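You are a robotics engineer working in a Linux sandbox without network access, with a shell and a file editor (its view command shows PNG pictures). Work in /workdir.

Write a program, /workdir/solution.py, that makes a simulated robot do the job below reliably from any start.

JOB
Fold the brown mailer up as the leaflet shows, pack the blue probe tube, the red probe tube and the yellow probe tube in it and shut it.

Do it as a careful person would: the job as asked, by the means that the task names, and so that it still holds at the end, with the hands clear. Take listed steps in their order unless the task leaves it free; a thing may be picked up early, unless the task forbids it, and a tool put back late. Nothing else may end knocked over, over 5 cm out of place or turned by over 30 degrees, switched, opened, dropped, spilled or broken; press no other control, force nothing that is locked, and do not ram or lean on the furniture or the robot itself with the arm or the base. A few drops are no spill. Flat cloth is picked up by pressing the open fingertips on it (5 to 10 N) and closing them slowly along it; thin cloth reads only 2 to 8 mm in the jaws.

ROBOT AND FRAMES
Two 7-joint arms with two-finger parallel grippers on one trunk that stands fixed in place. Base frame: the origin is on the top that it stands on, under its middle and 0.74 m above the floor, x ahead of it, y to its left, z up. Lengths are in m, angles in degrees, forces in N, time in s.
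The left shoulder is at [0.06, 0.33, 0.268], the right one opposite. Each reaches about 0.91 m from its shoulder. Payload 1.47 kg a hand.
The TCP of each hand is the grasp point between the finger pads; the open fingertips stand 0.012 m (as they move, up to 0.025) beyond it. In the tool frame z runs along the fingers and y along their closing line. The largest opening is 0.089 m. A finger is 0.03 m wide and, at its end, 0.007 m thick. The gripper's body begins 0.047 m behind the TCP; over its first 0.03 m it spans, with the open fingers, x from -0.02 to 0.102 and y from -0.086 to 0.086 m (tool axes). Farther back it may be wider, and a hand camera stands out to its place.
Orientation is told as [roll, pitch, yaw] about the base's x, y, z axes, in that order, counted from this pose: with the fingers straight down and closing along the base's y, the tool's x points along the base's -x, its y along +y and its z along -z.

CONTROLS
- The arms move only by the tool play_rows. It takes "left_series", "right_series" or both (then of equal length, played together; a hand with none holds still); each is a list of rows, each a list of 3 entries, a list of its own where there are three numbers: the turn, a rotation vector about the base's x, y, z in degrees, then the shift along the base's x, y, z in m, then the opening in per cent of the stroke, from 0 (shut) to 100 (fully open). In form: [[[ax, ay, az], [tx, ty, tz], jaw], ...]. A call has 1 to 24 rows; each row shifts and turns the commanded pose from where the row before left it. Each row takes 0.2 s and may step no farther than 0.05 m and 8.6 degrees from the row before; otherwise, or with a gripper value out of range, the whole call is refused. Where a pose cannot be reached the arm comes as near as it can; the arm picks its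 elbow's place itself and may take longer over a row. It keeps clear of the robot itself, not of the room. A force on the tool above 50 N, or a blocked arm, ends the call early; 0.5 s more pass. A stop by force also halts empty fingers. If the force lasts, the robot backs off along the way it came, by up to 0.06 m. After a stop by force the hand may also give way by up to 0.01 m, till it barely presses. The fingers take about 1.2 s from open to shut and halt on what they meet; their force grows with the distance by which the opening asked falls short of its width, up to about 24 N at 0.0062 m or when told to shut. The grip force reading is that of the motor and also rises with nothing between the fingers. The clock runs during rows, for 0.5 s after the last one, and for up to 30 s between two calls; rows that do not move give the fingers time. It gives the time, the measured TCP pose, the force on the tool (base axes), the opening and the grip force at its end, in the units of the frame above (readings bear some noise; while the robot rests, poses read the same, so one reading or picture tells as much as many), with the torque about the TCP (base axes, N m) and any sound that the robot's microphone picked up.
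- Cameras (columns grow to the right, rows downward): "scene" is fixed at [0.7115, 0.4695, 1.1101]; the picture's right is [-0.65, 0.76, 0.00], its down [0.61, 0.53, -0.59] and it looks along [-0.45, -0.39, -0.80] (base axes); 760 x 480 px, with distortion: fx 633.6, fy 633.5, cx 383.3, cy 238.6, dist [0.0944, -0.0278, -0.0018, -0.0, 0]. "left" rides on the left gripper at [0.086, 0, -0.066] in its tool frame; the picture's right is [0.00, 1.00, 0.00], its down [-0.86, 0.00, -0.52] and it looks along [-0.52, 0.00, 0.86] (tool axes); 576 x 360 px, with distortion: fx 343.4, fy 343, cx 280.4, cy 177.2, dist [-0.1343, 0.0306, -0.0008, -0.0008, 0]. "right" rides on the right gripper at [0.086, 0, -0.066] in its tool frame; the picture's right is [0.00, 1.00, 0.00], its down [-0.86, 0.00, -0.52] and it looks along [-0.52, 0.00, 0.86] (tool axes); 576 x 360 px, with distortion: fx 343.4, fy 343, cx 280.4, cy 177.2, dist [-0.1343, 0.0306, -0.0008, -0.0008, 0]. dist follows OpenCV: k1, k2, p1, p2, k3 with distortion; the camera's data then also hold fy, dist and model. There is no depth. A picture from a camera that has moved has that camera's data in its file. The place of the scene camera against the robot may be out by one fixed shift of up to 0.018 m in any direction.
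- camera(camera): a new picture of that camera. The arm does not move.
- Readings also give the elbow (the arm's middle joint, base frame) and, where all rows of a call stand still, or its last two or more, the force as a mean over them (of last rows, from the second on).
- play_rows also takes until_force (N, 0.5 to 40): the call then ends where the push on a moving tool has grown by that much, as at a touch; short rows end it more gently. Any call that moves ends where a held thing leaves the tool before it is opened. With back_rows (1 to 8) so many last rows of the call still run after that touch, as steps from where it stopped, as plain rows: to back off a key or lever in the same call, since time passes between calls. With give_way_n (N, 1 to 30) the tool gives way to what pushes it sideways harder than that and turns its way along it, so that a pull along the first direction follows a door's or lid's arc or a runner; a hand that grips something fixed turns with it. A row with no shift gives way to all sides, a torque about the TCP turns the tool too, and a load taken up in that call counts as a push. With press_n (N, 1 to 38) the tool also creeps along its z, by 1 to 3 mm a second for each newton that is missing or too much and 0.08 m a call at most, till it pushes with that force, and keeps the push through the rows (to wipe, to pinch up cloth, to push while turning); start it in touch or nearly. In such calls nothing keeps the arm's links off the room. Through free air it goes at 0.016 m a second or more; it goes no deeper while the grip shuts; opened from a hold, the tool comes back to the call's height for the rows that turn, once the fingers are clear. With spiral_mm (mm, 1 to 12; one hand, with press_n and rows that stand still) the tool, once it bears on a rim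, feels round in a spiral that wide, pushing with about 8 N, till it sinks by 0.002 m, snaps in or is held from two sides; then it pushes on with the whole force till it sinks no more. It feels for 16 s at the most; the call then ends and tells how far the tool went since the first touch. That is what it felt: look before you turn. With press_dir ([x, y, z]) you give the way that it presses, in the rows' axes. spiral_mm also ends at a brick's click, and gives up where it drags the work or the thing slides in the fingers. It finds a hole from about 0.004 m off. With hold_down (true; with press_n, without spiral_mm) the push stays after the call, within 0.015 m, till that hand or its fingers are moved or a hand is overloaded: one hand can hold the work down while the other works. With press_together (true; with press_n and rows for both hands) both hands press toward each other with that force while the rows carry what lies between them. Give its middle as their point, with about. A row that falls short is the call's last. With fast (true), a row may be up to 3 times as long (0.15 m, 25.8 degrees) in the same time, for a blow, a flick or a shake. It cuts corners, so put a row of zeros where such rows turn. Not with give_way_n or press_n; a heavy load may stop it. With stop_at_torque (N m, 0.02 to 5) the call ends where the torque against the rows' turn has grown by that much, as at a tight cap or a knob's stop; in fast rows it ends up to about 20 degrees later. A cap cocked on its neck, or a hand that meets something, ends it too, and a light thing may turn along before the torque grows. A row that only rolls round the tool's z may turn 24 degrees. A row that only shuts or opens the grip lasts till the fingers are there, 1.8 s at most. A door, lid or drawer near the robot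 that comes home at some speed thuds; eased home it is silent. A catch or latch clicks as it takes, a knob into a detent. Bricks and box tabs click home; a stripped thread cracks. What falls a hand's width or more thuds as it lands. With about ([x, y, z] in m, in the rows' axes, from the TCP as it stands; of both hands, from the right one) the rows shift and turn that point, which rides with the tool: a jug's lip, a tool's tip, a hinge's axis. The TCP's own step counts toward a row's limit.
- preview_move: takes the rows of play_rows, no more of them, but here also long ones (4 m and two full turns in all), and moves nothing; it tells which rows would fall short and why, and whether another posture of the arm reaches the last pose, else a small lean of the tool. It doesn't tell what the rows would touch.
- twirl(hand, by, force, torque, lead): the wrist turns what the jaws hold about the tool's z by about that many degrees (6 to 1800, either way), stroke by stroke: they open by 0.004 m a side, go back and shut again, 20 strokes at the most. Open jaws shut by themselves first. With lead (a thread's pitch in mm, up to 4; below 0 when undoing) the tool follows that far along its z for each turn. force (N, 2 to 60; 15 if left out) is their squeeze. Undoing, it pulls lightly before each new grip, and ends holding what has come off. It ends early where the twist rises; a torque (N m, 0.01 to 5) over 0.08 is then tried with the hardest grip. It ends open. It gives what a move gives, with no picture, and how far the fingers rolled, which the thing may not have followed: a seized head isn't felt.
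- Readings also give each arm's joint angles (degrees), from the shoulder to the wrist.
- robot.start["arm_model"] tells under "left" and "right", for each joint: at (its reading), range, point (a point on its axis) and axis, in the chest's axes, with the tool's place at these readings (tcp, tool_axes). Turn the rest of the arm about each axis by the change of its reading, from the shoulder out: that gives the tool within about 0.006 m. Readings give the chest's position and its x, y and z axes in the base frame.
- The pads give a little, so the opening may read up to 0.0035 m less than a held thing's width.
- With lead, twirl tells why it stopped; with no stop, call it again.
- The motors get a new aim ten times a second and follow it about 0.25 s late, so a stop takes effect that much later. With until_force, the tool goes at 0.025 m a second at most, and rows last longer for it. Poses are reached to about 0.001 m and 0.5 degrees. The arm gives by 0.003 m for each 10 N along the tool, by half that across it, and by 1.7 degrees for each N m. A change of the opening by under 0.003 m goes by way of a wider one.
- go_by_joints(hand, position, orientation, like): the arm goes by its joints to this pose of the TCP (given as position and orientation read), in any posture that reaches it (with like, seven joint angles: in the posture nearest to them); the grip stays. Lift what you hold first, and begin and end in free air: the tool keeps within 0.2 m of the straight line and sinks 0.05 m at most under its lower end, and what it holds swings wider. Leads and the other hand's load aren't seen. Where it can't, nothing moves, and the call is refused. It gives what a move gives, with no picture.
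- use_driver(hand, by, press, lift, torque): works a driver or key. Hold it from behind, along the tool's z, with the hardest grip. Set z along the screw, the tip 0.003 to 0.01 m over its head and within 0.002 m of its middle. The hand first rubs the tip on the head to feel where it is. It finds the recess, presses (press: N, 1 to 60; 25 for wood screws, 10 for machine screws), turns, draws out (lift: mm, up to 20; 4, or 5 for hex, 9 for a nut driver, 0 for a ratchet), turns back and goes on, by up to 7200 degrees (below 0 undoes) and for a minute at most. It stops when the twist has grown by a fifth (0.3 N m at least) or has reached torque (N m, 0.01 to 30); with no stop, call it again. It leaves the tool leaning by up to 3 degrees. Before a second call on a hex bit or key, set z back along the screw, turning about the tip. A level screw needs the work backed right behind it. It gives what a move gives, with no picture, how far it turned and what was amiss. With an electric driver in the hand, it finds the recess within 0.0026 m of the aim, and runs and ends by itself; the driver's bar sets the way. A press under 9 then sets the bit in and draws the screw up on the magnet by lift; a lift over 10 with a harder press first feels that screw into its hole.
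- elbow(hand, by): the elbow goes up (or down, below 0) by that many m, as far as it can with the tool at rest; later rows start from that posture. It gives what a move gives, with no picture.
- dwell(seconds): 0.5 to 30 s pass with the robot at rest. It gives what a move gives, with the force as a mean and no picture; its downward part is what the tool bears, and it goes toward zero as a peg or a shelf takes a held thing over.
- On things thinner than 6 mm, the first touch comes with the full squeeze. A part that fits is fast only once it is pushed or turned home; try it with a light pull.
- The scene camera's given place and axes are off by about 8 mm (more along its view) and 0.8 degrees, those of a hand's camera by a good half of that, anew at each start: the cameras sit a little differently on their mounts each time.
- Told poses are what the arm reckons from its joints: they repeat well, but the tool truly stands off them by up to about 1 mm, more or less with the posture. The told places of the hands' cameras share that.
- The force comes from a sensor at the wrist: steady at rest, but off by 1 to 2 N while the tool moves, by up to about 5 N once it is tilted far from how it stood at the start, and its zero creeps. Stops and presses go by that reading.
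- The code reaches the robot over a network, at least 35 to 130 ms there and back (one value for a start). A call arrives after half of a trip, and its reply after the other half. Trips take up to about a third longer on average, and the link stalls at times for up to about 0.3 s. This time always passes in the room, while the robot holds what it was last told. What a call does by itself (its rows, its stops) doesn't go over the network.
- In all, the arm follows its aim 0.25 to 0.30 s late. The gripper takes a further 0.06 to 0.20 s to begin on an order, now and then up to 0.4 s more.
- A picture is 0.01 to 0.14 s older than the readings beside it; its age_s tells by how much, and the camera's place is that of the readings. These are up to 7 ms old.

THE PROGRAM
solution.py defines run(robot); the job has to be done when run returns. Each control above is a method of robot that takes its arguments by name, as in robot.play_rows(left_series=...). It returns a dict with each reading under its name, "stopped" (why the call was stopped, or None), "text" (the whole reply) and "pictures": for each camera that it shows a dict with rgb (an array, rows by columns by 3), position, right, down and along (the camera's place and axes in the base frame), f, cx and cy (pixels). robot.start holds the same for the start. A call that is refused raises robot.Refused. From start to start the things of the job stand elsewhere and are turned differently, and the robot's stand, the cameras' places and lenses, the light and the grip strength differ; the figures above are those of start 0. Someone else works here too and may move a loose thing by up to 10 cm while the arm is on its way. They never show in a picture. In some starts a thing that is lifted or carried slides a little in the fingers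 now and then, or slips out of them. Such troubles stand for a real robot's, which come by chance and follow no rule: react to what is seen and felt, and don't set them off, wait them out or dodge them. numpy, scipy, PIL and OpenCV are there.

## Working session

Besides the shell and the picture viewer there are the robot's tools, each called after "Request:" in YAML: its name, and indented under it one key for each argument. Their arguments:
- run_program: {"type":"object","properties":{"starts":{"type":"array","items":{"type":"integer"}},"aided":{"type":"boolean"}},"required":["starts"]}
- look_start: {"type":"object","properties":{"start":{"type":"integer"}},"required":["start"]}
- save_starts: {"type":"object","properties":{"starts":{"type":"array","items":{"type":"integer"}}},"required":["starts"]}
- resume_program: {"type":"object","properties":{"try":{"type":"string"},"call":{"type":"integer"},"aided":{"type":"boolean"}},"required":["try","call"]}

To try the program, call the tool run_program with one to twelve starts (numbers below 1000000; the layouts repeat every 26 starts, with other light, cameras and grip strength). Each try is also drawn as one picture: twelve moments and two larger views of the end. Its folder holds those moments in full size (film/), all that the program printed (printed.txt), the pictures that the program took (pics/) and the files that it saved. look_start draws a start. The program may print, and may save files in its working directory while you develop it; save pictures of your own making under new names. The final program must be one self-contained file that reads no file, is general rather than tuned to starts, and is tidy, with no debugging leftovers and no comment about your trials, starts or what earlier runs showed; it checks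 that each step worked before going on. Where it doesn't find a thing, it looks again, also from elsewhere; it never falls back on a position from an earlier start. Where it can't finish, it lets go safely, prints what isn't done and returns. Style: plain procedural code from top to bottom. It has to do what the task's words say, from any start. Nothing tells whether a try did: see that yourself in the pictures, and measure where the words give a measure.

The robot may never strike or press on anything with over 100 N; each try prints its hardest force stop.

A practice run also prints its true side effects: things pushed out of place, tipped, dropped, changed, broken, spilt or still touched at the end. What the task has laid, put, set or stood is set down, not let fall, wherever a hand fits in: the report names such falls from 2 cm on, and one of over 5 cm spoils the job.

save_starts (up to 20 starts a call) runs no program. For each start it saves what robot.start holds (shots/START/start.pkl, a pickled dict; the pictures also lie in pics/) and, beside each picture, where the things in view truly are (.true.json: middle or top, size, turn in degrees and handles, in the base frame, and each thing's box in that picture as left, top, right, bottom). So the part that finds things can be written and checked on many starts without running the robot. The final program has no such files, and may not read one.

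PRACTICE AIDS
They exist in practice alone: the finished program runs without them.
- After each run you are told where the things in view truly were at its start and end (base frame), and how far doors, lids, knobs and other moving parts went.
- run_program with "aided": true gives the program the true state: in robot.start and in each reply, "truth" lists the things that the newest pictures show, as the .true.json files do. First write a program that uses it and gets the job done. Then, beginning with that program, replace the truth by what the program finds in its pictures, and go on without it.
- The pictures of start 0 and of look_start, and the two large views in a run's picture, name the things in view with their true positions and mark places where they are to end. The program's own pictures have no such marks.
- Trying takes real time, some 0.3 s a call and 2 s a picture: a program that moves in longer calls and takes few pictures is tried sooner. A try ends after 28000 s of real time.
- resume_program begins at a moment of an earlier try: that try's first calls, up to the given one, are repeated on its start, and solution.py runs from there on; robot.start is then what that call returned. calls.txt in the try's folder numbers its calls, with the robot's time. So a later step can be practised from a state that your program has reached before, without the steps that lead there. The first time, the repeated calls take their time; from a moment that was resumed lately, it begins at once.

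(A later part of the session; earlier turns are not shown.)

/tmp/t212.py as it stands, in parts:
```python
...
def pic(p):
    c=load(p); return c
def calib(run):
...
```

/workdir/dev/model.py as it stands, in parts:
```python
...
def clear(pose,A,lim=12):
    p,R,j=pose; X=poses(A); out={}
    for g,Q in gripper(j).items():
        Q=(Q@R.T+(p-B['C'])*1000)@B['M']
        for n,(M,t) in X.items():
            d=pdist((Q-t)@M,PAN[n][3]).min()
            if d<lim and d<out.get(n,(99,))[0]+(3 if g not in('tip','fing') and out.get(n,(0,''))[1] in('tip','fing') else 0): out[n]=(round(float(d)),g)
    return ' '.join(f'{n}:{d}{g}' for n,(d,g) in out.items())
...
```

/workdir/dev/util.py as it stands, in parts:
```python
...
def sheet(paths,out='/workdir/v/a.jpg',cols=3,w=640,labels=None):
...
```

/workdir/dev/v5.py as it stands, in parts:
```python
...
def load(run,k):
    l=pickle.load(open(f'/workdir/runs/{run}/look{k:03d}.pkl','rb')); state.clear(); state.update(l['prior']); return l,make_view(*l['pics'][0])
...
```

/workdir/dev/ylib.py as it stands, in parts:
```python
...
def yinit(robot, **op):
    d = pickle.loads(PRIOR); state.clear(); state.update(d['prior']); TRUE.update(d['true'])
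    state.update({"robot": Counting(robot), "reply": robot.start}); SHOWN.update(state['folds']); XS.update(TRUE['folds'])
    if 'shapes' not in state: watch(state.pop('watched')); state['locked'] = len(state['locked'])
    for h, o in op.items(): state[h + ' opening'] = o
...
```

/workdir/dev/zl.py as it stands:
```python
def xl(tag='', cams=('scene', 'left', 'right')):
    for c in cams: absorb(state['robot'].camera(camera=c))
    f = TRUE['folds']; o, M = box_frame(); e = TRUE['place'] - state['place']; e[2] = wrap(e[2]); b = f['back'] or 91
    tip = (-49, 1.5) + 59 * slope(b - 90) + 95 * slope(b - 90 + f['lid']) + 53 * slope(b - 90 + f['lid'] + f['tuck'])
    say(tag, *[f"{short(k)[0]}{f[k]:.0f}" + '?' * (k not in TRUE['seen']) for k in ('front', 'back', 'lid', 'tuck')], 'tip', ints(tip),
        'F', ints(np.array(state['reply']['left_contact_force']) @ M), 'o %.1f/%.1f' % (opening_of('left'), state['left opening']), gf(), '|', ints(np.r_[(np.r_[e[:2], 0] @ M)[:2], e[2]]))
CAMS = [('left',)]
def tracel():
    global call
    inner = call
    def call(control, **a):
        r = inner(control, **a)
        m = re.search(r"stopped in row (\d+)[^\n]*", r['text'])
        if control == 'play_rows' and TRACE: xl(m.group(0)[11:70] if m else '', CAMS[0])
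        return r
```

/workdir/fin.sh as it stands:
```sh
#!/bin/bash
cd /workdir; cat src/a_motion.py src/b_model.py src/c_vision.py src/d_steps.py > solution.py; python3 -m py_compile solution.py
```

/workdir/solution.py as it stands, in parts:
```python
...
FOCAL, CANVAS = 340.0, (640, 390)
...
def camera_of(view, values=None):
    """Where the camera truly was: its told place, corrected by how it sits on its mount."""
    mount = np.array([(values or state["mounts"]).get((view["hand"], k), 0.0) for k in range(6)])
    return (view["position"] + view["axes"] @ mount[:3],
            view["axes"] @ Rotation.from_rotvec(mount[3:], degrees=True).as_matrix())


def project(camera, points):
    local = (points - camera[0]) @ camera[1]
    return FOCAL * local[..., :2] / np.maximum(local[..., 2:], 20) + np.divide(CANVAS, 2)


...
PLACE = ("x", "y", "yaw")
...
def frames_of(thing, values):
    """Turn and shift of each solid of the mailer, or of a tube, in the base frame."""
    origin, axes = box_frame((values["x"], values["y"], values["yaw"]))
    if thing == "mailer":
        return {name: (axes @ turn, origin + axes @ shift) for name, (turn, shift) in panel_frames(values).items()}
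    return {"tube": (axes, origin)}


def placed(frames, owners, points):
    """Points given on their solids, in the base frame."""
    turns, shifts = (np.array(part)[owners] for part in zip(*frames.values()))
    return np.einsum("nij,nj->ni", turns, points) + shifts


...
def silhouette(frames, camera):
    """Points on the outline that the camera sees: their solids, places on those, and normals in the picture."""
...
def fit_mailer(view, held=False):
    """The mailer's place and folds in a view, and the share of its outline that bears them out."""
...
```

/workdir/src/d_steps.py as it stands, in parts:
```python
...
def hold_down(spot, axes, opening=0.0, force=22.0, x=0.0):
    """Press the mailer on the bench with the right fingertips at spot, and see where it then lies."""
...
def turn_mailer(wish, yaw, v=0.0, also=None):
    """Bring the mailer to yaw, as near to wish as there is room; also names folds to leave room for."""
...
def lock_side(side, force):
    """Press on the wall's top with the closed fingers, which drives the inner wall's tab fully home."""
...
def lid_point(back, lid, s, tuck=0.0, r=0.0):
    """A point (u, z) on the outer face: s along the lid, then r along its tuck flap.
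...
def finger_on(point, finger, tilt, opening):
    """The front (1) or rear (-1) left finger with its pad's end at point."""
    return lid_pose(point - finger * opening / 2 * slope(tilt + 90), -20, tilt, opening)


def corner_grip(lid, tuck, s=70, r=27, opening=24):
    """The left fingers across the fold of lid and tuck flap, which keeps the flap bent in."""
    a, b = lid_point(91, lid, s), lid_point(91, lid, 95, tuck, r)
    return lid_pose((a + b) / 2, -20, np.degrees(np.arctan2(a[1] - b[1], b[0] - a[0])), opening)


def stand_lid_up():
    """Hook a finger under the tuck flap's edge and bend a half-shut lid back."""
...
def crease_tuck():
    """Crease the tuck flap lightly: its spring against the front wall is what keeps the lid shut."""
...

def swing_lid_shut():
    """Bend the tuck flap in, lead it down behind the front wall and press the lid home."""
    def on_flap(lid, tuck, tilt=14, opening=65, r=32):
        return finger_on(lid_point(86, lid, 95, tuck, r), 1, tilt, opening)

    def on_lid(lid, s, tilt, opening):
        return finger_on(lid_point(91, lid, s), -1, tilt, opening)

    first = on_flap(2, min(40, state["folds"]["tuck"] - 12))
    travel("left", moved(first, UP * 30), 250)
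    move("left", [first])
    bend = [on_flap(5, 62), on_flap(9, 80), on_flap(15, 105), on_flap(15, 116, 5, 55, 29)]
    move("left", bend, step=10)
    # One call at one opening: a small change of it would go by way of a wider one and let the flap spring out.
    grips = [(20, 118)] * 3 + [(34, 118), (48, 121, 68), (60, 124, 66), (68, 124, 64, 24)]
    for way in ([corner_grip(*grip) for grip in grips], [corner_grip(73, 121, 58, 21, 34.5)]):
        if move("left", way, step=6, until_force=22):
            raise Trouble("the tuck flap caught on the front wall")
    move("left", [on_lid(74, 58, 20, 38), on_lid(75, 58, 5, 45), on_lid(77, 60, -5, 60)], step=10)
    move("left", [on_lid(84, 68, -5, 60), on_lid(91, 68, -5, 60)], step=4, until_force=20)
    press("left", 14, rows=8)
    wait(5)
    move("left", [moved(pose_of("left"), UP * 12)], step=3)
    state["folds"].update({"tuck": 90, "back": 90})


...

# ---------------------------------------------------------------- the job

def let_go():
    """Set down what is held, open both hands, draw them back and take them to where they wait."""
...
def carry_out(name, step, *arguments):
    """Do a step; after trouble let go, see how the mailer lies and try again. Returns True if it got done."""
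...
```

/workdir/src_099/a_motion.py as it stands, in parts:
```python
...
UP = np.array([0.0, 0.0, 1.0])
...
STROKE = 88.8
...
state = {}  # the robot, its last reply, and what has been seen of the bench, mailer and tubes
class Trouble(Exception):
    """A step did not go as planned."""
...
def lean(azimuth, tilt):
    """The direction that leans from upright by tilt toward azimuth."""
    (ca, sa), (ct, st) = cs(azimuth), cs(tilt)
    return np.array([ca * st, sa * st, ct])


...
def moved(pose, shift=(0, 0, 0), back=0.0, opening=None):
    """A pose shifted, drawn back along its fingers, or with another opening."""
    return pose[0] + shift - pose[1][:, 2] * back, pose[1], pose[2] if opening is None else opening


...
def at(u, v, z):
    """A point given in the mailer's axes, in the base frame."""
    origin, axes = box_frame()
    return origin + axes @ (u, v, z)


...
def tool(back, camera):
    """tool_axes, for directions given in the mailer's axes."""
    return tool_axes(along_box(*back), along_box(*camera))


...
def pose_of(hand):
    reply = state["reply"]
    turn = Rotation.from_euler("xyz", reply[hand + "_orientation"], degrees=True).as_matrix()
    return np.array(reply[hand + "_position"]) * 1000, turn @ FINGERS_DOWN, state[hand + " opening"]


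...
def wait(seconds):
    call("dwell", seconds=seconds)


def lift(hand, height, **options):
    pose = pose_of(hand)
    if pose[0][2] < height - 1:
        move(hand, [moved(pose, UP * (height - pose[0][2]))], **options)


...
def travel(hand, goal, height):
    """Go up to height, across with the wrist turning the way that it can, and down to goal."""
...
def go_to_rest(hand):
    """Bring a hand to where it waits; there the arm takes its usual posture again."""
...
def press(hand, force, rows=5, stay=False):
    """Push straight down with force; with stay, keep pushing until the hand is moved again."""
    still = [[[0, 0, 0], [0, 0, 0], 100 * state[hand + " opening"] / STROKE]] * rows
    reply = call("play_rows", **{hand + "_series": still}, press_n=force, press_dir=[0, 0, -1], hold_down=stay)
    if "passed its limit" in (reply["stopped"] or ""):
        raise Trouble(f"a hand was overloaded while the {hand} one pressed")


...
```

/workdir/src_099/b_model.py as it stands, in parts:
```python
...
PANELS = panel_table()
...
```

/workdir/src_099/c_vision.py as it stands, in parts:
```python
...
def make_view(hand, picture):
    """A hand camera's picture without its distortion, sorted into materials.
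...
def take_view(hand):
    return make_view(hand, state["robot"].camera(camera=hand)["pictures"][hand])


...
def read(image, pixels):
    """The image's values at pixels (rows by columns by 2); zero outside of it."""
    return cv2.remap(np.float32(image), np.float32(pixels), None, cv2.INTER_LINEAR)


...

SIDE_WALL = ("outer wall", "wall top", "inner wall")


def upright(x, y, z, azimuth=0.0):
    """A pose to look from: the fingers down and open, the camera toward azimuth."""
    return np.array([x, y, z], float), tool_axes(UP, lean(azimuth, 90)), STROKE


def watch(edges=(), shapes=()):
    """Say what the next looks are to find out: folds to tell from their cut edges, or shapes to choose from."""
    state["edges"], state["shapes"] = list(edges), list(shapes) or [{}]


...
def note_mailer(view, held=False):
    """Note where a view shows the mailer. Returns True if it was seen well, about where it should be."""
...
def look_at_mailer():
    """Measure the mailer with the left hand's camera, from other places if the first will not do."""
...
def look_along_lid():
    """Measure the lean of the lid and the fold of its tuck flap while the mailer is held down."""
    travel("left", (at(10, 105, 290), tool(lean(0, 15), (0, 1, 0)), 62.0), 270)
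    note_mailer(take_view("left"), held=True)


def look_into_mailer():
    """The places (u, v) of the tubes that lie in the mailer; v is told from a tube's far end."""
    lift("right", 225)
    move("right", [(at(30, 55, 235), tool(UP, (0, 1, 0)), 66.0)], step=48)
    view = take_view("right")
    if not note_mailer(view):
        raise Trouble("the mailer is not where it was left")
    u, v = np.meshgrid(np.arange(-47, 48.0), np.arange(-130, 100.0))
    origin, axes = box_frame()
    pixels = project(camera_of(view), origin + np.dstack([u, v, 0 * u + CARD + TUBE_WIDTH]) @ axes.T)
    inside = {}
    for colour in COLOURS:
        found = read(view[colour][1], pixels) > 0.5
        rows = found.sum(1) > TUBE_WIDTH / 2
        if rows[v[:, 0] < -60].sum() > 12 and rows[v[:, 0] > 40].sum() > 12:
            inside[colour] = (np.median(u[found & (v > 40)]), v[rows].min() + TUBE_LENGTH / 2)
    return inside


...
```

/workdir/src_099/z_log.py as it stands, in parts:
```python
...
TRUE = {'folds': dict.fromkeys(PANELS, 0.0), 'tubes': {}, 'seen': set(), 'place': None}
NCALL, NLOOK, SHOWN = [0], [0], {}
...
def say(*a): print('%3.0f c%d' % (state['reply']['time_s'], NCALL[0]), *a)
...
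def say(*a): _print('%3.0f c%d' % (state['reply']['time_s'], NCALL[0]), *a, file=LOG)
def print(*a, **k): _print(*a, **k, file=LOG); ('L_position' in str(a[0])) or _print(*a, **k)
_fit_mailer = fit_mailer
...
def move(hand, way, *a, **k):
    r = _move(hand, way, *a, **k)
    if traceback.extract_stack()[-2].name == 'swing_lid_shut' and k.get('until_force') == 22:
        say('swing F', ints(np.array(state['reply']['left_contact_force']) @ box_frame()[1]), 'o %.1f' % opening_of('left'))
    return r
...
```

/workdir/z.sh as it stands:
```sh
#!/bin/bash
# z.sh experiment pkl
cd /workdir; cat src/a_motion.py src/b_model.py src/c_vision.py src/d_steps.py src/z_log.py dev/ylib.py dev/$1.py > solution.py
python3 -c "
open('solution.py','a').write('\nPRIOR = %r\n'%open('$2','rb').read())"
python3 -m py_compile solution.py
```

View /workdir/v/a.jpg

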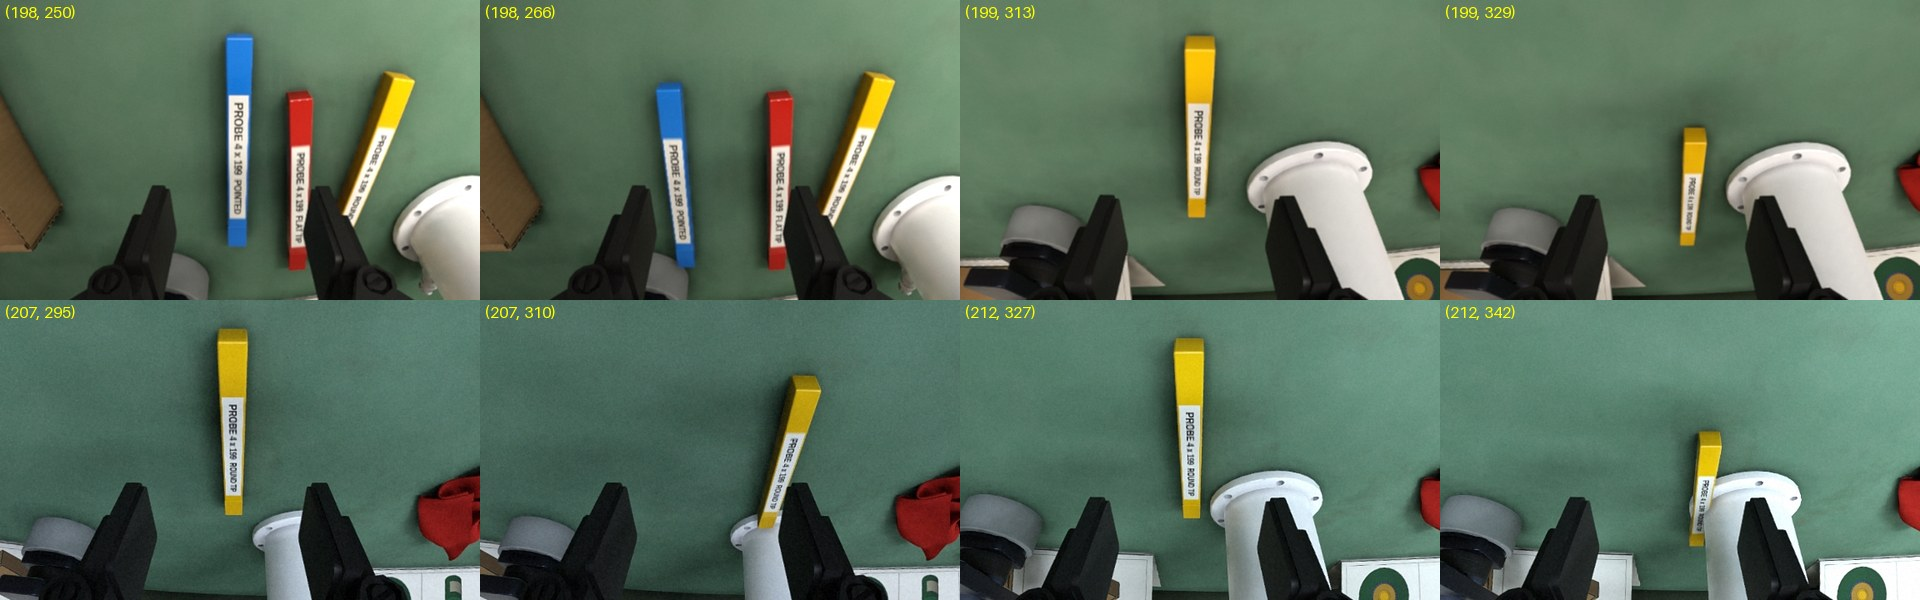

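```bash
cd /workdir; python3 - <<'E'
p='src/c_vision.py'; s=open(p).read()
old='''def look_into_mailer():
'''
new='''def look_over_lid():
    """Measure how far the lid is shut. Seen from above one end, a raised lid stands out beyond the other."""
    watch(shapes=LID_SHAPES)
    go_to_rest("right")
    for v, z in ((70, 240), (75, 245), (100, 280), (50, 280)):
        travel("left", (at(0, v, z), tool(UP, (0, 1, 0)), STROKE), z)
        if note_mailer(take_view("left")):
            return
    raise Trouble("the lid cannot be made out")


def look_into_mailer():
'''
assert old in s; s=s.replace(old,new)
old='''SIDE_WALL = ("outer wall", "wall top", "inner wall")
'''
new=old+'''LID_SHAPES = [{"lid": lid} for lid in (91, 78, 66, 54, 42, 30, 15, 0)]
'''
assert old in s; s=s.replace(old,new)
open(p,'w').write(s)

p='src/d_steps.py'; s=open(p).read()
old=s[s.index('def swing_lid_shut():'):s.index('# ---------------------------------------------------------------- the job')]
new='''def on_lid(lid, s, tilt=-5, opening=60):
    """The rear left finger on the lid, s from its hinge."""
    return finger_on(lid_point(91, lid, s), -1, tilt, opening)


def swing_lid():
    """Bend the tuck flap in and lead it down behind the front wall."""
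    def on_flap(lid, tuck, tilt=14, opening=65, r=32):
        return finger_on(lid_point(86, lid, 95, tuck, r), 1, tilt, opening)

    first = on_flap(2, min(40, state["folds"]["tuck"] - 12))
    travel("left", moved(first, UP * 30), 250)
    move("left", [first])
    bend = [on_flap(5, 62), on_flap(9, 80), on_flap(15, 105), on_flap(15, 116, 5, 55, 29)]
    move("left", bend, step=10)
    # One call at one opening: a small change of it would go by way of a wider one and let the flap spring out.
    grips = [(20, 118)] * 3 + [(34, 118), (48, 121, 68), (60, 124, 66), (68, 124, 64, 24)]
    for way in ([corner_grip(*grip) for grip in grips], [corner_grip(73, 121, 58, 21, 34.5)]):
        if move("left", way, step=6, until_force=22):
            raise Trouble("the tuck flap caught on the front wall")
    move("left", [on_lid(74, 58, 20, 38), on_lid(75, 58, 5, 45), on_lid(77, 60)], step=10)


def press_lid_home():
    move("left", [on_lid(84, 68), on_lid(91, 68)], step=4, until_force=20)
    press("left", 14, rows=8)
    wait(5)
    move("left", [moved(pose_of("left"), UP * 12)], step=3)
    lift("left", 200)
    state["folds"].update({"tuck": 90, "back": 90})


def lid_is_shut():
    return state["folds"]["lid"] + state["folds"]["back"] > 174


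def shut_lid():
    if state["folds"]["lid"] > 12:
        look_over_lid()
    if not lid_is_shut():
        lid = state["folds"]["lid"]
        if lid <= 12:
            turn_mailer((min(285, state["bench front"] - 65), 40), 90, v=-30)
        watch()
        hold_down((5, -120.5, 62), tool(lean(-90, 15), (0, -1, 0)), 62, force=26, x=-11)
        if lid > 70:
            travel("left", on_lid(60, 60), 200)
        else:
            if lid > 12:
                stand_lid_up()
            watch(["tuck"])
            look_along_lid()
            for _ in range(2):
                if state["folds"]["tuck"] < 30:
                    crease_tuck()
                    look_along_lid()
            watch(shapes=LID_SHAPES)
            swing_lid()
        watch(shapes=LID_SHAPES)
        press_lid_home()
        look_at_mailer()
        if state["folds"]["lid"] > 48:
            # The side wall that was locked first only seats fully once the other walls stand square.
            lock_side(1, 31)
        look_over_lid()
    if not lid_is_shut():
        raise Trouble("the lid does not stay shut")
    go_to_rest("left")


'''
s=s.replace(old,new); open(p,'w').write(s)
E
sed -i "s/== 'swing_lid_shut'/== 'swing_lid'/" src/z_log.py; ./fin.sh
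cat > /tmp/mk212.py <<'E'
import sys; sys.path.insert(0,'/tmp')
from t212 import *
calib('099_start212')
F=dict.fromkeys(PANELS,90.0)
for s in (1,-1): F.update({('outer wall',s):89.5,('wall top',s):84,('inner wall',s):95.5})
F.update({'front':83,'back':84,'lid':0,'tuck':0})
state['folds']=F; state['place']=np.array([285.,46,90]); watch()
print(note_mailer(make_view('left',pic('runs/099_start212/pics/381_left.png'))),state['place'])
watch(['tuck']); state['folds']['tuck']=52
print(note_mailer(make_view('left',pic('runs/099_start212/pics/393_left.png')),True),state['place'],{k:round(v,1) for k,v in state['folds'].items() if isinstance(k,str)})
state.update({'clicks':2,'locked':2,'bench front':360.,'bench left':468.,'attempt':0,'left opening':62.,'right opening':62.})
pickle.dump({'prior':dict(state),'true':{'folds':dict.fromkeys(PANELS,0.0),'tubes':{},'seen':set(),'place':None}},open('dev/s212.pkl','wb'))
E
python3 /tmp/mk212.py
```

```text
True [285.20614305  47.00985701  89.99186902]
True [284.86017905  47.49109357  90.11479597] {'floor': np.float64(90.0), 'front': np.float64(89.6), 'back': np.float64(85.8), 'lid': np.float64(0.5), 'tuck': np.float64(57.0)}
```

```bash
cd /workdir; cat dev/zl.py > dev/z20.py; cat >> dev/z20.py <<'E'
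def shapes_report(tag):
    v = take_view("left"); keep = state['shapes']; out = []
    for sh in LID_SHAPES[:6]:
        state['shapes'] = [sh]; val, share = _fit_mailer(v); out.append('%d>%.0f b%.0f %.2f' % (sh['lid'], val['lid'], val['back'], share))
    state['shapes'] = keep; say(tag, 'true %.0f' % TRUE['folds']['lid'], *out, sep=' | ')
_lol = look_over_lid
def look_over_lid():
    _lol(); say('over lid: %.0f back %.0f' % (state['folds']['lid'], state['folds']['back'])); xl('seen'); shapes_report('end view')
def run(robot):
    yinit(robot); watch(shapes=LID_SHAPES)
    swing_lid(); xl('swung')
    move("left", [moved(pose_of("left"), UP * 30)], step=3); lift("left", 200); state["folds"].update({"tuck": 90, "back": 90})
    xl('left'); look_at_mailer(); shapes_report('front view')
    let_go()
    carry_out("shutting", shut_lid); xl('end')
E
./z.sh z20 dev/s212.pkl
```

```text
(no output)
```

Request:
resume_program:
  try: "099_start212"
  call: 344
  aided: true

```text
start 212: the program crashed; ended at 761 s after 17 calls; force stops 1, the hardest at 50 N; side effects: mailer left side is still touched; mailer left roll is still touched; picture: runs/100_start212/film.png
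truly, at the start (base frame, m): brown mailer middle [0.184, 0.163, 0.002], turned 89.0 degrees; blue probe tube middle [0.136, -0.116, 0.009], turned 162.0 degrees; brown mailer inside top [0.18, 0.163, 0.003], turned 89.0 degrees; red probe tube middle [0.109, -0.197, 0.009], turned 180.0 degrees; yellow probe tube middle [0.152, -0.24, 0.009], turned -177.0 degrees; brown mailer front wall middle [0.263, 0.161, 0.002], turned to 0.0 degrees (shut 90.0, open 0.0); brown mailer right front ear middle [0.265, 0.298, 0.002], turned to -0.0 degrees (shut 90.0, open 0.0); brown mailer left front ear middle [0.258, 0.024, 0.002], turned to -0.0 degrees (shut 90.0, open 0.0); brown mailer right outer wall middle [0.188, 0.312, 0.002], turned to -0.0 degrees (shut 90.0, open 0.0); brown mailer left outer wall middle [0.181, 0.014, 0.002], turned to -0.0 degrees (shut 90.0, open 0.0); brown mailer right wall top middle [0.189, 0.345, 0.002], turned to -0.0 degrees (shut 90.0, open 0.0); brown mailer back wall middle [0.106, 0.165, 0.002], turned to -0.0 degrees (shut 90.0, open 0.0); brown mailer left wall top middle [0.18, -0.019, 0.002], turned to -0.0 degrees (shut 90.0, open 0.0); brown mailer left inner wall middle [0.179, -0.051, 0.002], turned to 0.0 degrees (shut 90.0, open 0.0); brown mailer right inner wall middle [0.19, 0.377, 0.002], turned to 0.0 degrees (shut 90.0, open 0.0); brown mailer right back ear middle [0.111, 0.302, 0.002], turned to 0.0 degrees (shut 90.0, open 0.0)
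truly, at the end (base frame, m): brown mailer middle [0.286, 0.048, 0.002], turned 91.0 degrees; brown mailer left wall top middle [0.287, -0.067, 0.061], turned to 86.4 degrees (shut 90.0, open 0.0); brown mailer left lid wing middle [0.29, -0.06, 0.05], turned to 90.5 degrees (shut 90.0, open 0.0); brown mailer left outer wall middle [0.287, -0.071, 0.031], turned to 90.4 degrees (shut 90.0, open 0.0); brown mailer left inner wall middle [0.287, -0.064, 0.032], turned to 92.9 degrees (shut 90.0, open 0.0); brown mailer lid middle [0.284, 0.048, 0.071], turned to 76.5 degrees (shut 90.0, open 0.0); brown mailer tuck flap middle [0.331, 0.049, 0.054], turned to 100.3 degrees (shut 90.0, open 0.0); brown mailer front wall middle [0.335, 0.049, 0.031], turned to 88.9 degrees (shut 90.0, open 0.0); brown mailer back wall middle [0.237, 0.048, 0.031], turned to 91.3 degrees (shut 90.0, open 0.0); brown mailer right inner wall middle [0.285, 0.161, 0.033], turned to 97.1 degrees (shut 90.0, open 0.0); brown mailer right wall top middle [0.285, 0.164, 0.061], turned to 82.1 degrees (shut 90.0, open 0.0); brown mailer right outer wall middle [0.284, 0.168, 0.031], turned to 89.6 degrees (shut 90.0, open 0.0)
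truly, parts that move: brown mailer front wall turns from 90 (shut) to 0 (open) degrees: 0 at the start, 0 to 139.9 on the way, 88.9 at the end; brown mailer right front ear turns from 90 (shut) to 0 (open) degrees: -0 at the start, -10.7 to 160.6 on the way, 89.4 at the end; brown mailer left front ear turns from 90 (shut) to 0 (open) degrees: -0 at the start, -10.7 to 138.8 on the way, 90 at the end; brown mailer right outer wall turns from 90 (shut) to 0 (open) degrees: -0 at the start, -0.2 to 90.4 on the way, 89.6 at the end; brown mailer left outer wall turns from 90 (shut) to 0 (open) degrees: -0 at the start, -0 to 90.5 on the way, 90.4 at the end; brown mailer right wall top turns from 90 (shut) to 0 (open) degrees: -0 at the start, -0 to 84.3 on the way, 82.1 at the end; brown mailer back wall turns from 90 (shut) to 0 (open) degrees: -0 at the start, -0 to 142.2 on the way, 91.3 at the end; brown mailer left wall top turns from 90 (shut) to 0 (open) degrees: -0 at the start, -0 to 87.6 on the way, 86.4 at the end
Traceback (most recent call last):
  File "solution.py", line 1663, in run
    xl('left'); look_at_mailer(); shapes_report('front view')
                                  ~~~~~~~~~~~~~^^^^^^^^^^^^^^
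  File "solution.py", line 1655, in shapes_report
    state['shapes'] = keep; say(tag, 'true %.0f' % TRUE['folds']['lid'], *out, sep=' | ')
                            ~~~^^^^^^^^^^^^^^^^^^^^^^^^^^^^^^^^^^^^^^^^^^^^^^^^^^^^^^^^^^
TypeError: say() got an unexpected keyword argument 'sep'
```

```bash
cd /workdir; cat $(ls -td runs/*_start212 | head -1)/log.txt | cut -c1-200
```

```text
745 c4 swing F 8,0,5 o 26.4
746 c5 swing F 7,-2,6 o 36.9
748 c9 swung f89 b91 l77 t100 tip 47,27 F -3,0,4 o 60.8/60.0 g1.9 | 0,1,-0
752 c14 left f89 b91 l77 t100 tip 47,27 F 0,0,-0 o 60.0/60.0 g0.0 | 0,1,-0
756 c16 L1 286,48,90 back=90/91 lid=91/77 tuck=90/100
```

```bash
cd /workdir; sed -i "s/\*out, sep=' | ')/' | '.join(out))/" dev/z20.py; ./z.sh z20 dev/s212.pkl
```

```text
(no output)
```

Request:
resume_program:
  try: "099_start212"
  call: 344
  aided: true

```text
start 212: the program ran to its end; ended at 792 s after 32 calls; force stops 0; side effects: none; picture: runs/101_start212/film.png
truly, at the start (base frame, m): brown mailer middle [0.184, 0.163, 0.002], turned 89.0 degrees; blue probe tube middle [0.136, -0.116, 0.009], turned 162.0 degrees; brown mailer inside top [0.18, 0.163, 0.003], turned 89.0 degrees; red probe tube middle [0.109, -0.197, 0.009], turned 180.0 degrees; yellow probe tube middle [0.152, -0.24, 0.009], turned -177.0 degrees; brown mailer front wall middle [0.263, 0.161, 0.002], turned to 0.0 degrees (shut 90.0, open 0.0); brown mailer right front ear middle [0.265, 0.298, 0.002], turned to -0.0 degrees (shut 90.0, open 0.0); brown mailer left front ear middle [0.258, 0.024, 0.002], turned to -0.0 degrees (shut 90.0, open 0.0); brown mailer right outer wall middle [0.188, 0.312, 0.002], turned to -0.0 degrees (shut 90.0, open 0.0);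 brown mailer left outer wall middle [0.181, 0.014, 0.002], turned to -0.0 degrees (shut 90.0, open 0.0); brown mailer right wall top middle [0.189, 0.345, 0.002], turned to -0.0 degrees (shut 90.0, open 0.0); brown mailer back wall middle [0.106, 0.165, 0.002], turned to -0.0 degrees (shut 90.0, open 0.0); brown mailer left wall top middle [0.18, -0.019, 0.002], turned to -0.0 degrees (shut 90.0, open 0.0); brown mailer left inner wall middle [0.179, -0.051, 0.002], turned to 0.0 degrees (shut 90.0, open 0.0); brown mailer right inner wall middle [0.19, 0.377, 0.002], turned to 0.0 degrees (shut 90.0, open 0.0); brown mailer right back ear middle [0.111, 0.302, 0.002], turned to 0.0 degrees (shut 90.0, open 0.0)
truly, at the end (base frame, m): red probe tube middle [0.274, 0.05, 0.012], turned -89.0 degrees; yellow probe tube middle [0.302, 0.049, 0.012], turned -89.0 degrees; brown mailer left wall top middle [0.287, -0.068, 0.061], turned to 86.3 degrees (shut 90.0, open 0.0); brown mailer left front ear middle [0.315, -0.067, 0.03], turned to 89.4 degrees (shut 90.0, open 0.0); brown mailer left lid wing middle [0.289, -0.059, 0.05], turned to 90.5 degrees (shut 90.0, open 0.0); brown mailer left outer wall middle [0.287, -0.071, 0.031], turned to 89.5 degrees (shut 90.0, open 0.0); brown mailer left inner wall middle [0.287, -0.064, 0.032], turned to 93.0 degrees (shut 90.0, open 0.0); brown mailer tuck flap middle [0.331, 0.049, 0.055], turned to 99.8 degrees (shut 90.0, open 0.0); brown mailer lid middle [0.283, 0.048, 0.071], turned to 76.9 degrees (shut 90.0, open 0.0); brown mailer right wall top middle [0.285, 0.165, 0.061], turned to 82.2 degrees (shut 90.0, open 0.0); brown mailer front wall middle [0.335, 0.049, 0.031], turned to 89.4 degrees (shut 90.0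, open 0.0); brown mailer right lid wing middle [0.287, 0.157, 0.05], turned to 88.6 degrees (shut 90.0, open 0.0); brown mailer right front ear middle [0.313, 0.165, 0.03], turned to 89.4 degrees (shut 90.0, open 0.0); brown mailer right outer wall middle [0.285, 0.168, 0.031], turned to 89.6 degrees (shut 90.0, open 0.0); brown mailer back wall middle [0.237, 0.048, 0.031], turned to 90.2 degrees (shut 90.0, open 0.0)
truly, parts that move: brown mailer front wall turns from 90 (shut) to 0 (open) degrees: 0 at the start, 0 to 89.6 on the way, 89.4 at the end; brown mailer right front ear turns from 90 (shut) to 0 (open) degrees: -0 at the start, -0 to 89.4 on the way, 89.4 at the end; brown mailer left front ear turns from 90 (shut) to 0 (open) degrees: -0 at the start, -0 to 90 on the way, 89.4 at the end; brown mailer right outer wall turns from 90 (shut) to 0 (open) degrees: -0 at the start, -0 to 89.6 on the way, 89.6 at the end; brown mailer left outer wall turns from 90 (shut) to 0 (open) degrees: -0 at the start, -0 to 90.4 on the way, 89.5 at the end; brown mailer right wall top turns from 90 (shut) to 0 (open) degrees: -0 at the start, -0 to 82.2 on the way, 82.2 at the end; brown mailer back wall turns from 90 (shut) to 0 (open) degrees: -0 at the start, -0 to 90.6 on the way, 90.2 at the end; brown mailer left wall top turns from 90 (shut) to 0 (open) degrees: -0 at the start, -0 to 86.4 on the way, 86.3 at the end
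```

```bash
cd /workdir; cat $(ls -td runs/*_start212 | head -1)/log.txt | cut -c1-200
```

```text
745 c4 swing F 8,0,5 o 26.4
746 c5 swing F 6,0,4 o 37.2
748 c9 swung f90 b90 l78 t99 tip 47,27 F -1,0,2 o 60.4/60.0 g0.1 | 0,1,-0
752 c14 left f90 b90 l78 t99 tip 47,28 F 0,1,-0 o 60.0/60.0 g0.0 | 0,1,1
756 c16 L1 286,48,91 lid=91/78 tuck=90/100
756 c17 front view true 77 91>91 b89 0.97 | 78>76 b89 0.97 | 66>68 b89 0.95 | 54>55 b89 0.93 | 42>39 b87 0.60 | 30>30 b89 0.61
780 c24 L3 287,42,91 moved 1,-6,0 ERR 1,-6,-0
780 c24 over lid: 89 back 89
780 c27 seen f89 b90 l77 t100 tip 47,29 F 0,0,-1 o 88.8/88.8 g0.0 | -1,6,0
780 c28 end view true 77 91>89 b89 0.80 | 78>80 b90 0.80 | 66>79 b91 0.84 | 54>74 b92 0.77 | 42>42 b89 0.57 | 30>24 b89 0.74
792 c32 end f89 b90 l77 t100 tip 47,29 F 0,1,-1 o 88.8/88.8 g0.1 | -1,6,0
```

```bash
cd /workdir; ./fin.sh; cat > /tmp/ov.py <<'E'
import pickle,sys,glob,numpy as np
sys.path.insert(0,'/workdir')
from solution import *
import cv2
from dev.util import sheet
def loadlook(run,n):
    d=pickle.load(open(f'runs/{run}/look{n:03d}.pkl','rb'))
    state.clear(); state.update(d['prior'])
    hand,p=d['pics'][0]; return make_view(hand,p),p,d
def overlay(v,p,vals,only_sil=True):
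    lens = np.array([[p["f"], 0, p["cx"]], [0, p["fy"], p["cy"]], [0, 0, 1]])
    ideal = np.array([[FOCAL, 0, CANVAS[0] / 2], [0, FOCAL, CANVAS[1] / 2], [0, 0, 1]])
    src = cv2.initUndistortRectifyMap(lens, np.array(p["dist"], float), None, ideal, CANVAS, cv2.CV_32FC1)
    rgb=cv2.resize(cv2.remap(p['rgb'],*src,cv2.INTER_LINEAR),None,fx=2,fy=2)
    fr=frames_of('mailer',vals); cam=camera_of(v,vals)
    ow,pts,nr=silhouette(fr,cam)
    for q in project(cam,placed(fr,ow,pts)): cv2.circle(rgb,(int(q[0]*2),int(q[1]*2)),2,(255,0,255),-1)
    return rgb[:,320:960].copy()
if __name__=='__main__':
    ims=[]
    v,p,d=loadlook('101_start212',3)
    for lid in (91,78):
        state['shapes']=[{'lid':lid}]; vals,sh=fit_mailer(v); print(lid,sh,[round(vals[k],1) for k in PLACE+('lid','back')]); ims.append(overlay(v,p,vals))
    _,card,ground=v['mailer']; ims.append(cv2.resize(np.dstack([card*255,ground*255,0*card]).astype(np.uint8),None,fx=2,fy=2)[:,320:960].copy())
    sheet(ims,cols=3,w=600)
E
python3 /tmp/ov.py
```

```text
91 0.8009950248756219 [np.float64(287.0), np.float64(42.3), np.float64(90.8), np.float64(89.4), np.float64(89.0)]
78 0.8181818181818182 [np.float64(286.1), np.float64(42.8), np.float64(90.8), np.float64(79.2), np.float64(90.2)]
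```

View /workdir/v/a.jpg

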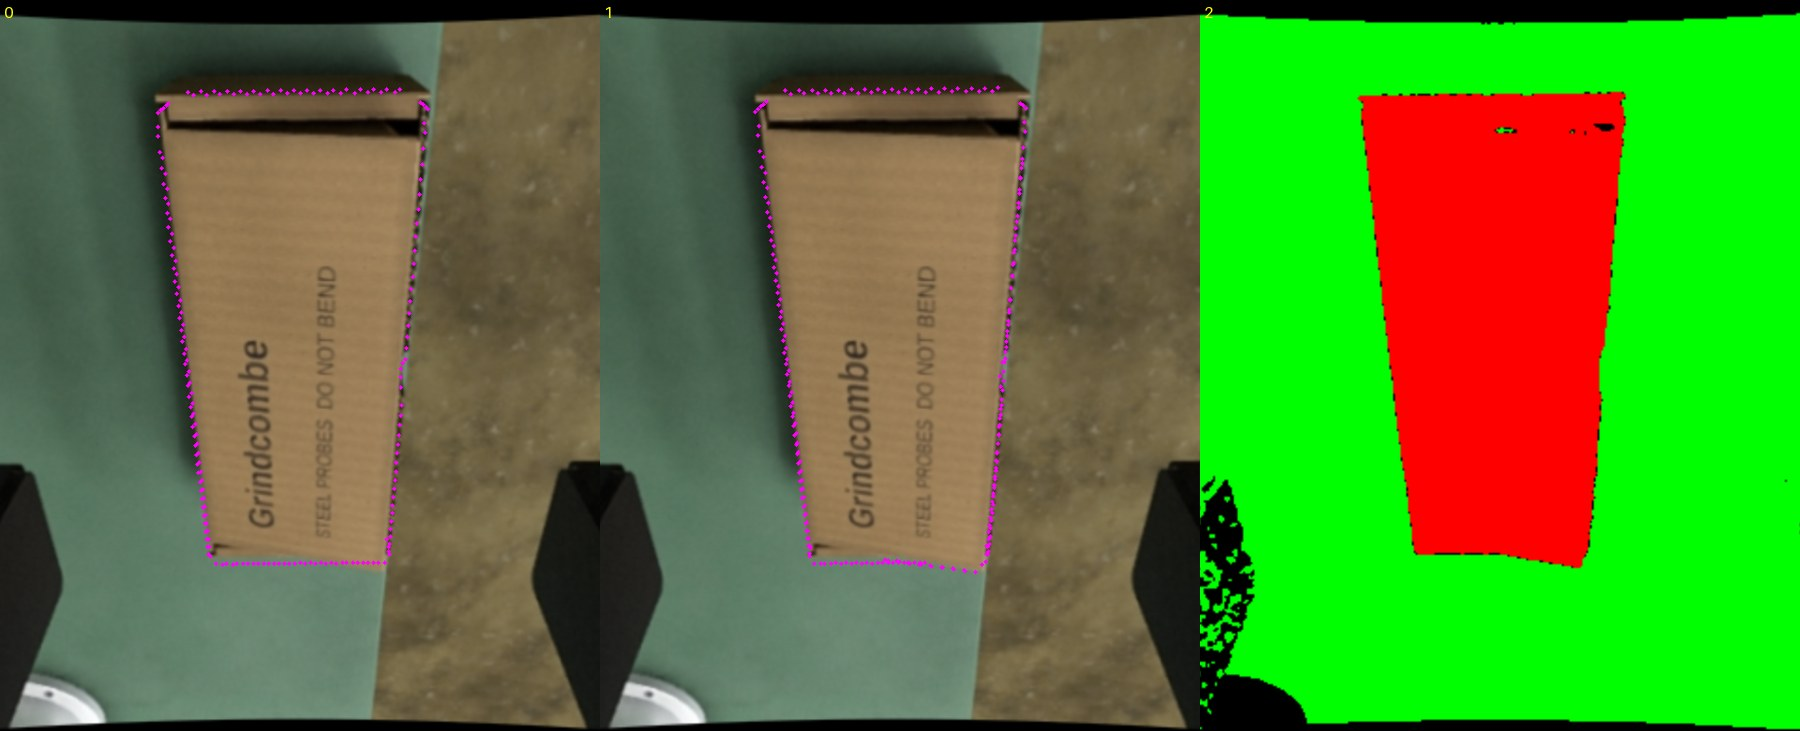

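```bash
cd /workdir; cat dev/zl.py > dev/z21.py; cat >> dev/z21.py <<'E'
def views(tag):
    go_to_rest("right"); watch(); 
    x, y, _ = state["place"]; travel("left", upright(x + 175, y - 15, 240), 250); take_view("left")
    for v, z, tilt in ((30, 240, 0), (96, 247, 20), (125, 240, 30)):
        travel("left", (at(0, v, z), tool(lean(90, tilt), (0, 1, 0)), STROKE), 250); take_view("left")
    xl(tag + ' L%d' % NLOOK[0])
def hold(): hold_down((5, -120.5, 62), tool(lean(-90, 15), (0, -1, 0)), 62, force=26, x=-11)
def run(robot):
    yinit(robot); watch()
    travel("left", moved(on_lid(-22, 80, 10, 70), UP * 70), 260)
    move("left", [on_lid(-22, 80, 10, 70)] + [on_lid(a, 75, np.interp(a, [0, 40, 80], [20, 35, 20]), 88) for a in np.linspace(-5, 80, 10)], step=12)
    wait(3); xl('pushed'); lift("left", 220); xl('released')
    views('flap outside')
    state["folds"].update({"lid": TRUE['folds']['lid'] - 11, "tuck": TRUE['folds']['tuck'], "back": 90}); pl = state['place'].copy()
    try: hold()
    except Trouble as t: say(t)
    stand_lid_up(); watch(["tuck"]); look_along_lid(); xl('stood'); watch()
    swing_lid(); move("left", [moved(pose_of("left"), UP * 30)], step=3); lift("left", 200); state["folds"].update({"tuck": 90, "back": 90, "lid": 91})
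    views('ajar')
    hold(); travel("left", on_lid(60, 60), 200); press_lid_home(); look_at_mailer(); lock_side(1, 31)
    views('shut')
E
./z.sh z21 dev/s212.pkl
```

```text
(no output)
```

Request:
resume_program:
  try: "099_start212"
  call: 344
  aided: true

```text
start 212: the program crashed; ended at 888 s after 87 calls; force stops 0; side effects: none; picture: runs/102_start212/film.png
truly, at the start (base frame, m): brown mailer middle [0.184, 0.163, 0.002], turned 89.0 degrees; blue probe tube middle [0.136, -0.116, 0.009], turned 162.0 degrees; brown mailer inside top [0.18, 0.163, 0.003], turned 89.0 degrees; red probe tube middle [0.109, -0.197, 0.009], turned 180.0 degrees; yellow probe tube middle [0.152, -0.24, 0.009], turned -177.0 degrees; brown mailer front wall middle [0.263, 0.161, 0.002], turned to 0.0 degrees (shut 90.0, open 0.0); brown mailer right front ear middle [0.265, 0.298, 0.002], turned to -0.0 degrees (shut 90.0, open 0.0); brown mailer left front ear middle [0.258, 0.024, 0.002], turned to -0.0 degrees (shut 90.0, open 0.0); brown mailer right outer wall middle [0.188, 0.312, 0.002], turned to -0.0 degrees (shut 90.0, open 0.0); brown mailer left outer wall middle [0.181, 0.014, 0.002], turned to -0.0 degrees (shut 90.0, open 0.0); brown mailer right wall top middle [0.189, 0.345, 0.002], turned to -0.0 degrees (shut 90.0, open 0.0); brown mailer back wall middle [0.106, 0.165, 0.002], turned to -0.0 degrees (shut 90.0, open 0.0); brown mailer left wall top middle [0.18, -0.019, 0.002], turned to -0.0 degrees (shut 90.0, open 0.0); brown mailer left inner wall middle [0.179, -0.051, 0.002], turned to 0.0 degrees (shut 90.0, open 0.0); brown mailer right inner wall middle [0.19, 0.377, 0.002], turned to 0.0 degrees (shut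 90.0, open 0.0); brown mailer right back ear middle [0.111, 0.302, 0.002], turned to 0.0 degrees (shut 90.0, open 0.0)
truly, at the end (base frame, m): brown mailer middle [0.288, 0.054, 0.002], turned 91.0 degrees; blue probe tube middle [0.258, 0.055, 0.012], turned -89.0 degrees; brown mailer inside top [0.284, 0.054, 0.003], turned 91.0 degrees; red probe tube middle [0.276, 0.055, 0.012], turned -89.0 degrees; yellow probe tube middle [0.304, 0.054, 0.012], turned -89.0 degrees; brown mailer tuck flap middle [0.343, 0.055, 0.113], turned to 45.2 degrees (shut 90.0, open 0.0); brown mailer lid middle [0.279, 0.054, 0.089], turned to 52.1 degrees (shut 90.0, open 0.0); brown mailer right lid wing middle [0.29, 0.163, 0.072], turned to 88.2 degrees (shut 90.0, open 0.0); brown mailer right wall top middle [0.287, 0.17, 0.061], turned to 82.3 degrees (shut 90.0, open 0.0); brown mailer right inner wall middle [0.287, 0.167, 0.033], turned to 97.0 degrees (shut 90.0, open 0.0); brown mailer right outer wall middle [0.287, 0.174, 0.031], turned to 89.6 degrees (shut 90.0, open 0.0); brown mailer front wall middle [0.337, 0.055, 0.031], turned to 89.9 degrees (shut 90.0, open 0.0); brown mailer back wall middle [0.24, 0.054, 0.031], turned to 91.3 degrees (shut 90.0, open 0.0); brown mailer left lid wing middle [0.293, -0.054, 0.072], turned to 90.5 degrees (shut 90.0, open 0.0); brown mailer left wall top middle [0.29, -0.062, 0.061], turned to 86.4 degrees (shut 90.0, open 0.0); brown mailer left front ear middle [0.318, -0.061, 0.03], turned to 89.4 degrees (shut 90.0, open 0.0)
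truly, parts that move: brown mailer front wall turns from 90 (shut) to 0 (open) degrees: 0 at the start, 0 to 89.9 on the way, 89.9 at the end; brown mailer right front ear turns from 90 (shut) to 0 (open) degrees: -0 at the start, -0 to 89.4 on the way, 89.4 at the end; brown mailer left front ear turns from 90 (shut) to 0 (open) degrees: -0 at the start, -0 to 90.2 on the way, 89.4 at the end; brown mailer right outer wall turns from 90 (shut) to 0 (open) degrees: -0 at the start, -0 to 89.8 on the way, 89.6 at the end; brown mailer left outer wall turns from 90 (shut) to 0 (open) degrees: -0 at the start, -0 to 90.5 on the way, 89.5 at the end; brown mailer right wall top turns from 90 (shut) to 0 (open) degrees: -0 at the start, -0 to 82.4 on the way, 82.3 at the end; brown mailer back wall turns from 90 (shut) to 0 (open) degrees: -0 at the start, -0 to 91.3 on the way, 91.3 at the end; brown mailer left wall top turns from 90 (shut) to 0 (open) degrees: -0 at the start, -0 to 86.6 on the way, 86.4 at the end
Traceback (most recent call last):
  File "solution.py", line 1671, in run
    views('shut')
    ~~~~~^^^^^^^^
  File "solution.py", line 1655, in views
    travel("left", (at(0, v, z), tool(lean(90, tilt), (0, 1, 0)), STROKE), 250); take_view("left")
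    ~~~~~~^^^^^^^^^^^^^^^^^^^^^^^^^^^^^^^^^^^^^^^^^^^^^^^^^^^^^^^^^^^^^^^^^^^^^
  File "solution.py", line 191, in travel
    move(hand, way + [goal], step=48)
    ~~~~^^^^^^^^^^^^^^^^^^^^^^^^^^^^^
  File "solution.py", line 1574, in move
    r = _move(hand, way, *a, **k)
  File "solution.py", line 156, in move
    raise Trouble(f"the {hand} hand " + (stop.group(0) if stop else "could not reach its goal"))
<run_path>.Trouble: the left hand stopped in row 5 (left hand): the arm was blocked (forearm on something outside); the commanded pose is now the measured one
```

```bash
cd /workdir; cat $(ls -td runs/*_start212 | head -1)/log.txt | cut -c1-200
```

```text
745 c6 pushed f90 b91? l77 t56 tip 83,42 F 1,1,1 o 88.8/88.0 g1.1 | 1,1,-0
747 c10 released f90 b91 l44 t56 tip 72,116 F 1,0,-2 o 88.0/88.0 g0.0 | 1,1,-0
749 c11 left the tool lift
764 c24 flap outside L4 f90 b91 l44 t56 tip 72,116 F 0,0,-1 o 88.0/88.8 g0.0 | 1,1,-0
776 c30 L5 287,49,90 sh0.55 back=89/91 lid=33/44
793 c36 L6 287,48,90 sh0.13 lid=0/45 tuck=52/57
793 c39 stood f90 b91 l45 t57 tip 72,116 F 1,0,-1 o 62.0/62.0 g0.1 | 0,0,1
804 c43 swing F 1,2,0 o 24.0
805 c44 swing F 1,0,1 o 35.2
812 c48 left the tool lift
827 c61 ajar L10 f90 b91 l48 t52 tip 77,111 F -1,0,-1 o 88.8/88.8 g0.1 | 0,1,1
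840 c67 L11 289,50,91 lid=91/48 tuck=90/52
864 c75 L12 291,51,91 lid=91/52 tuck=90/45
873 c79 left the tool press
```

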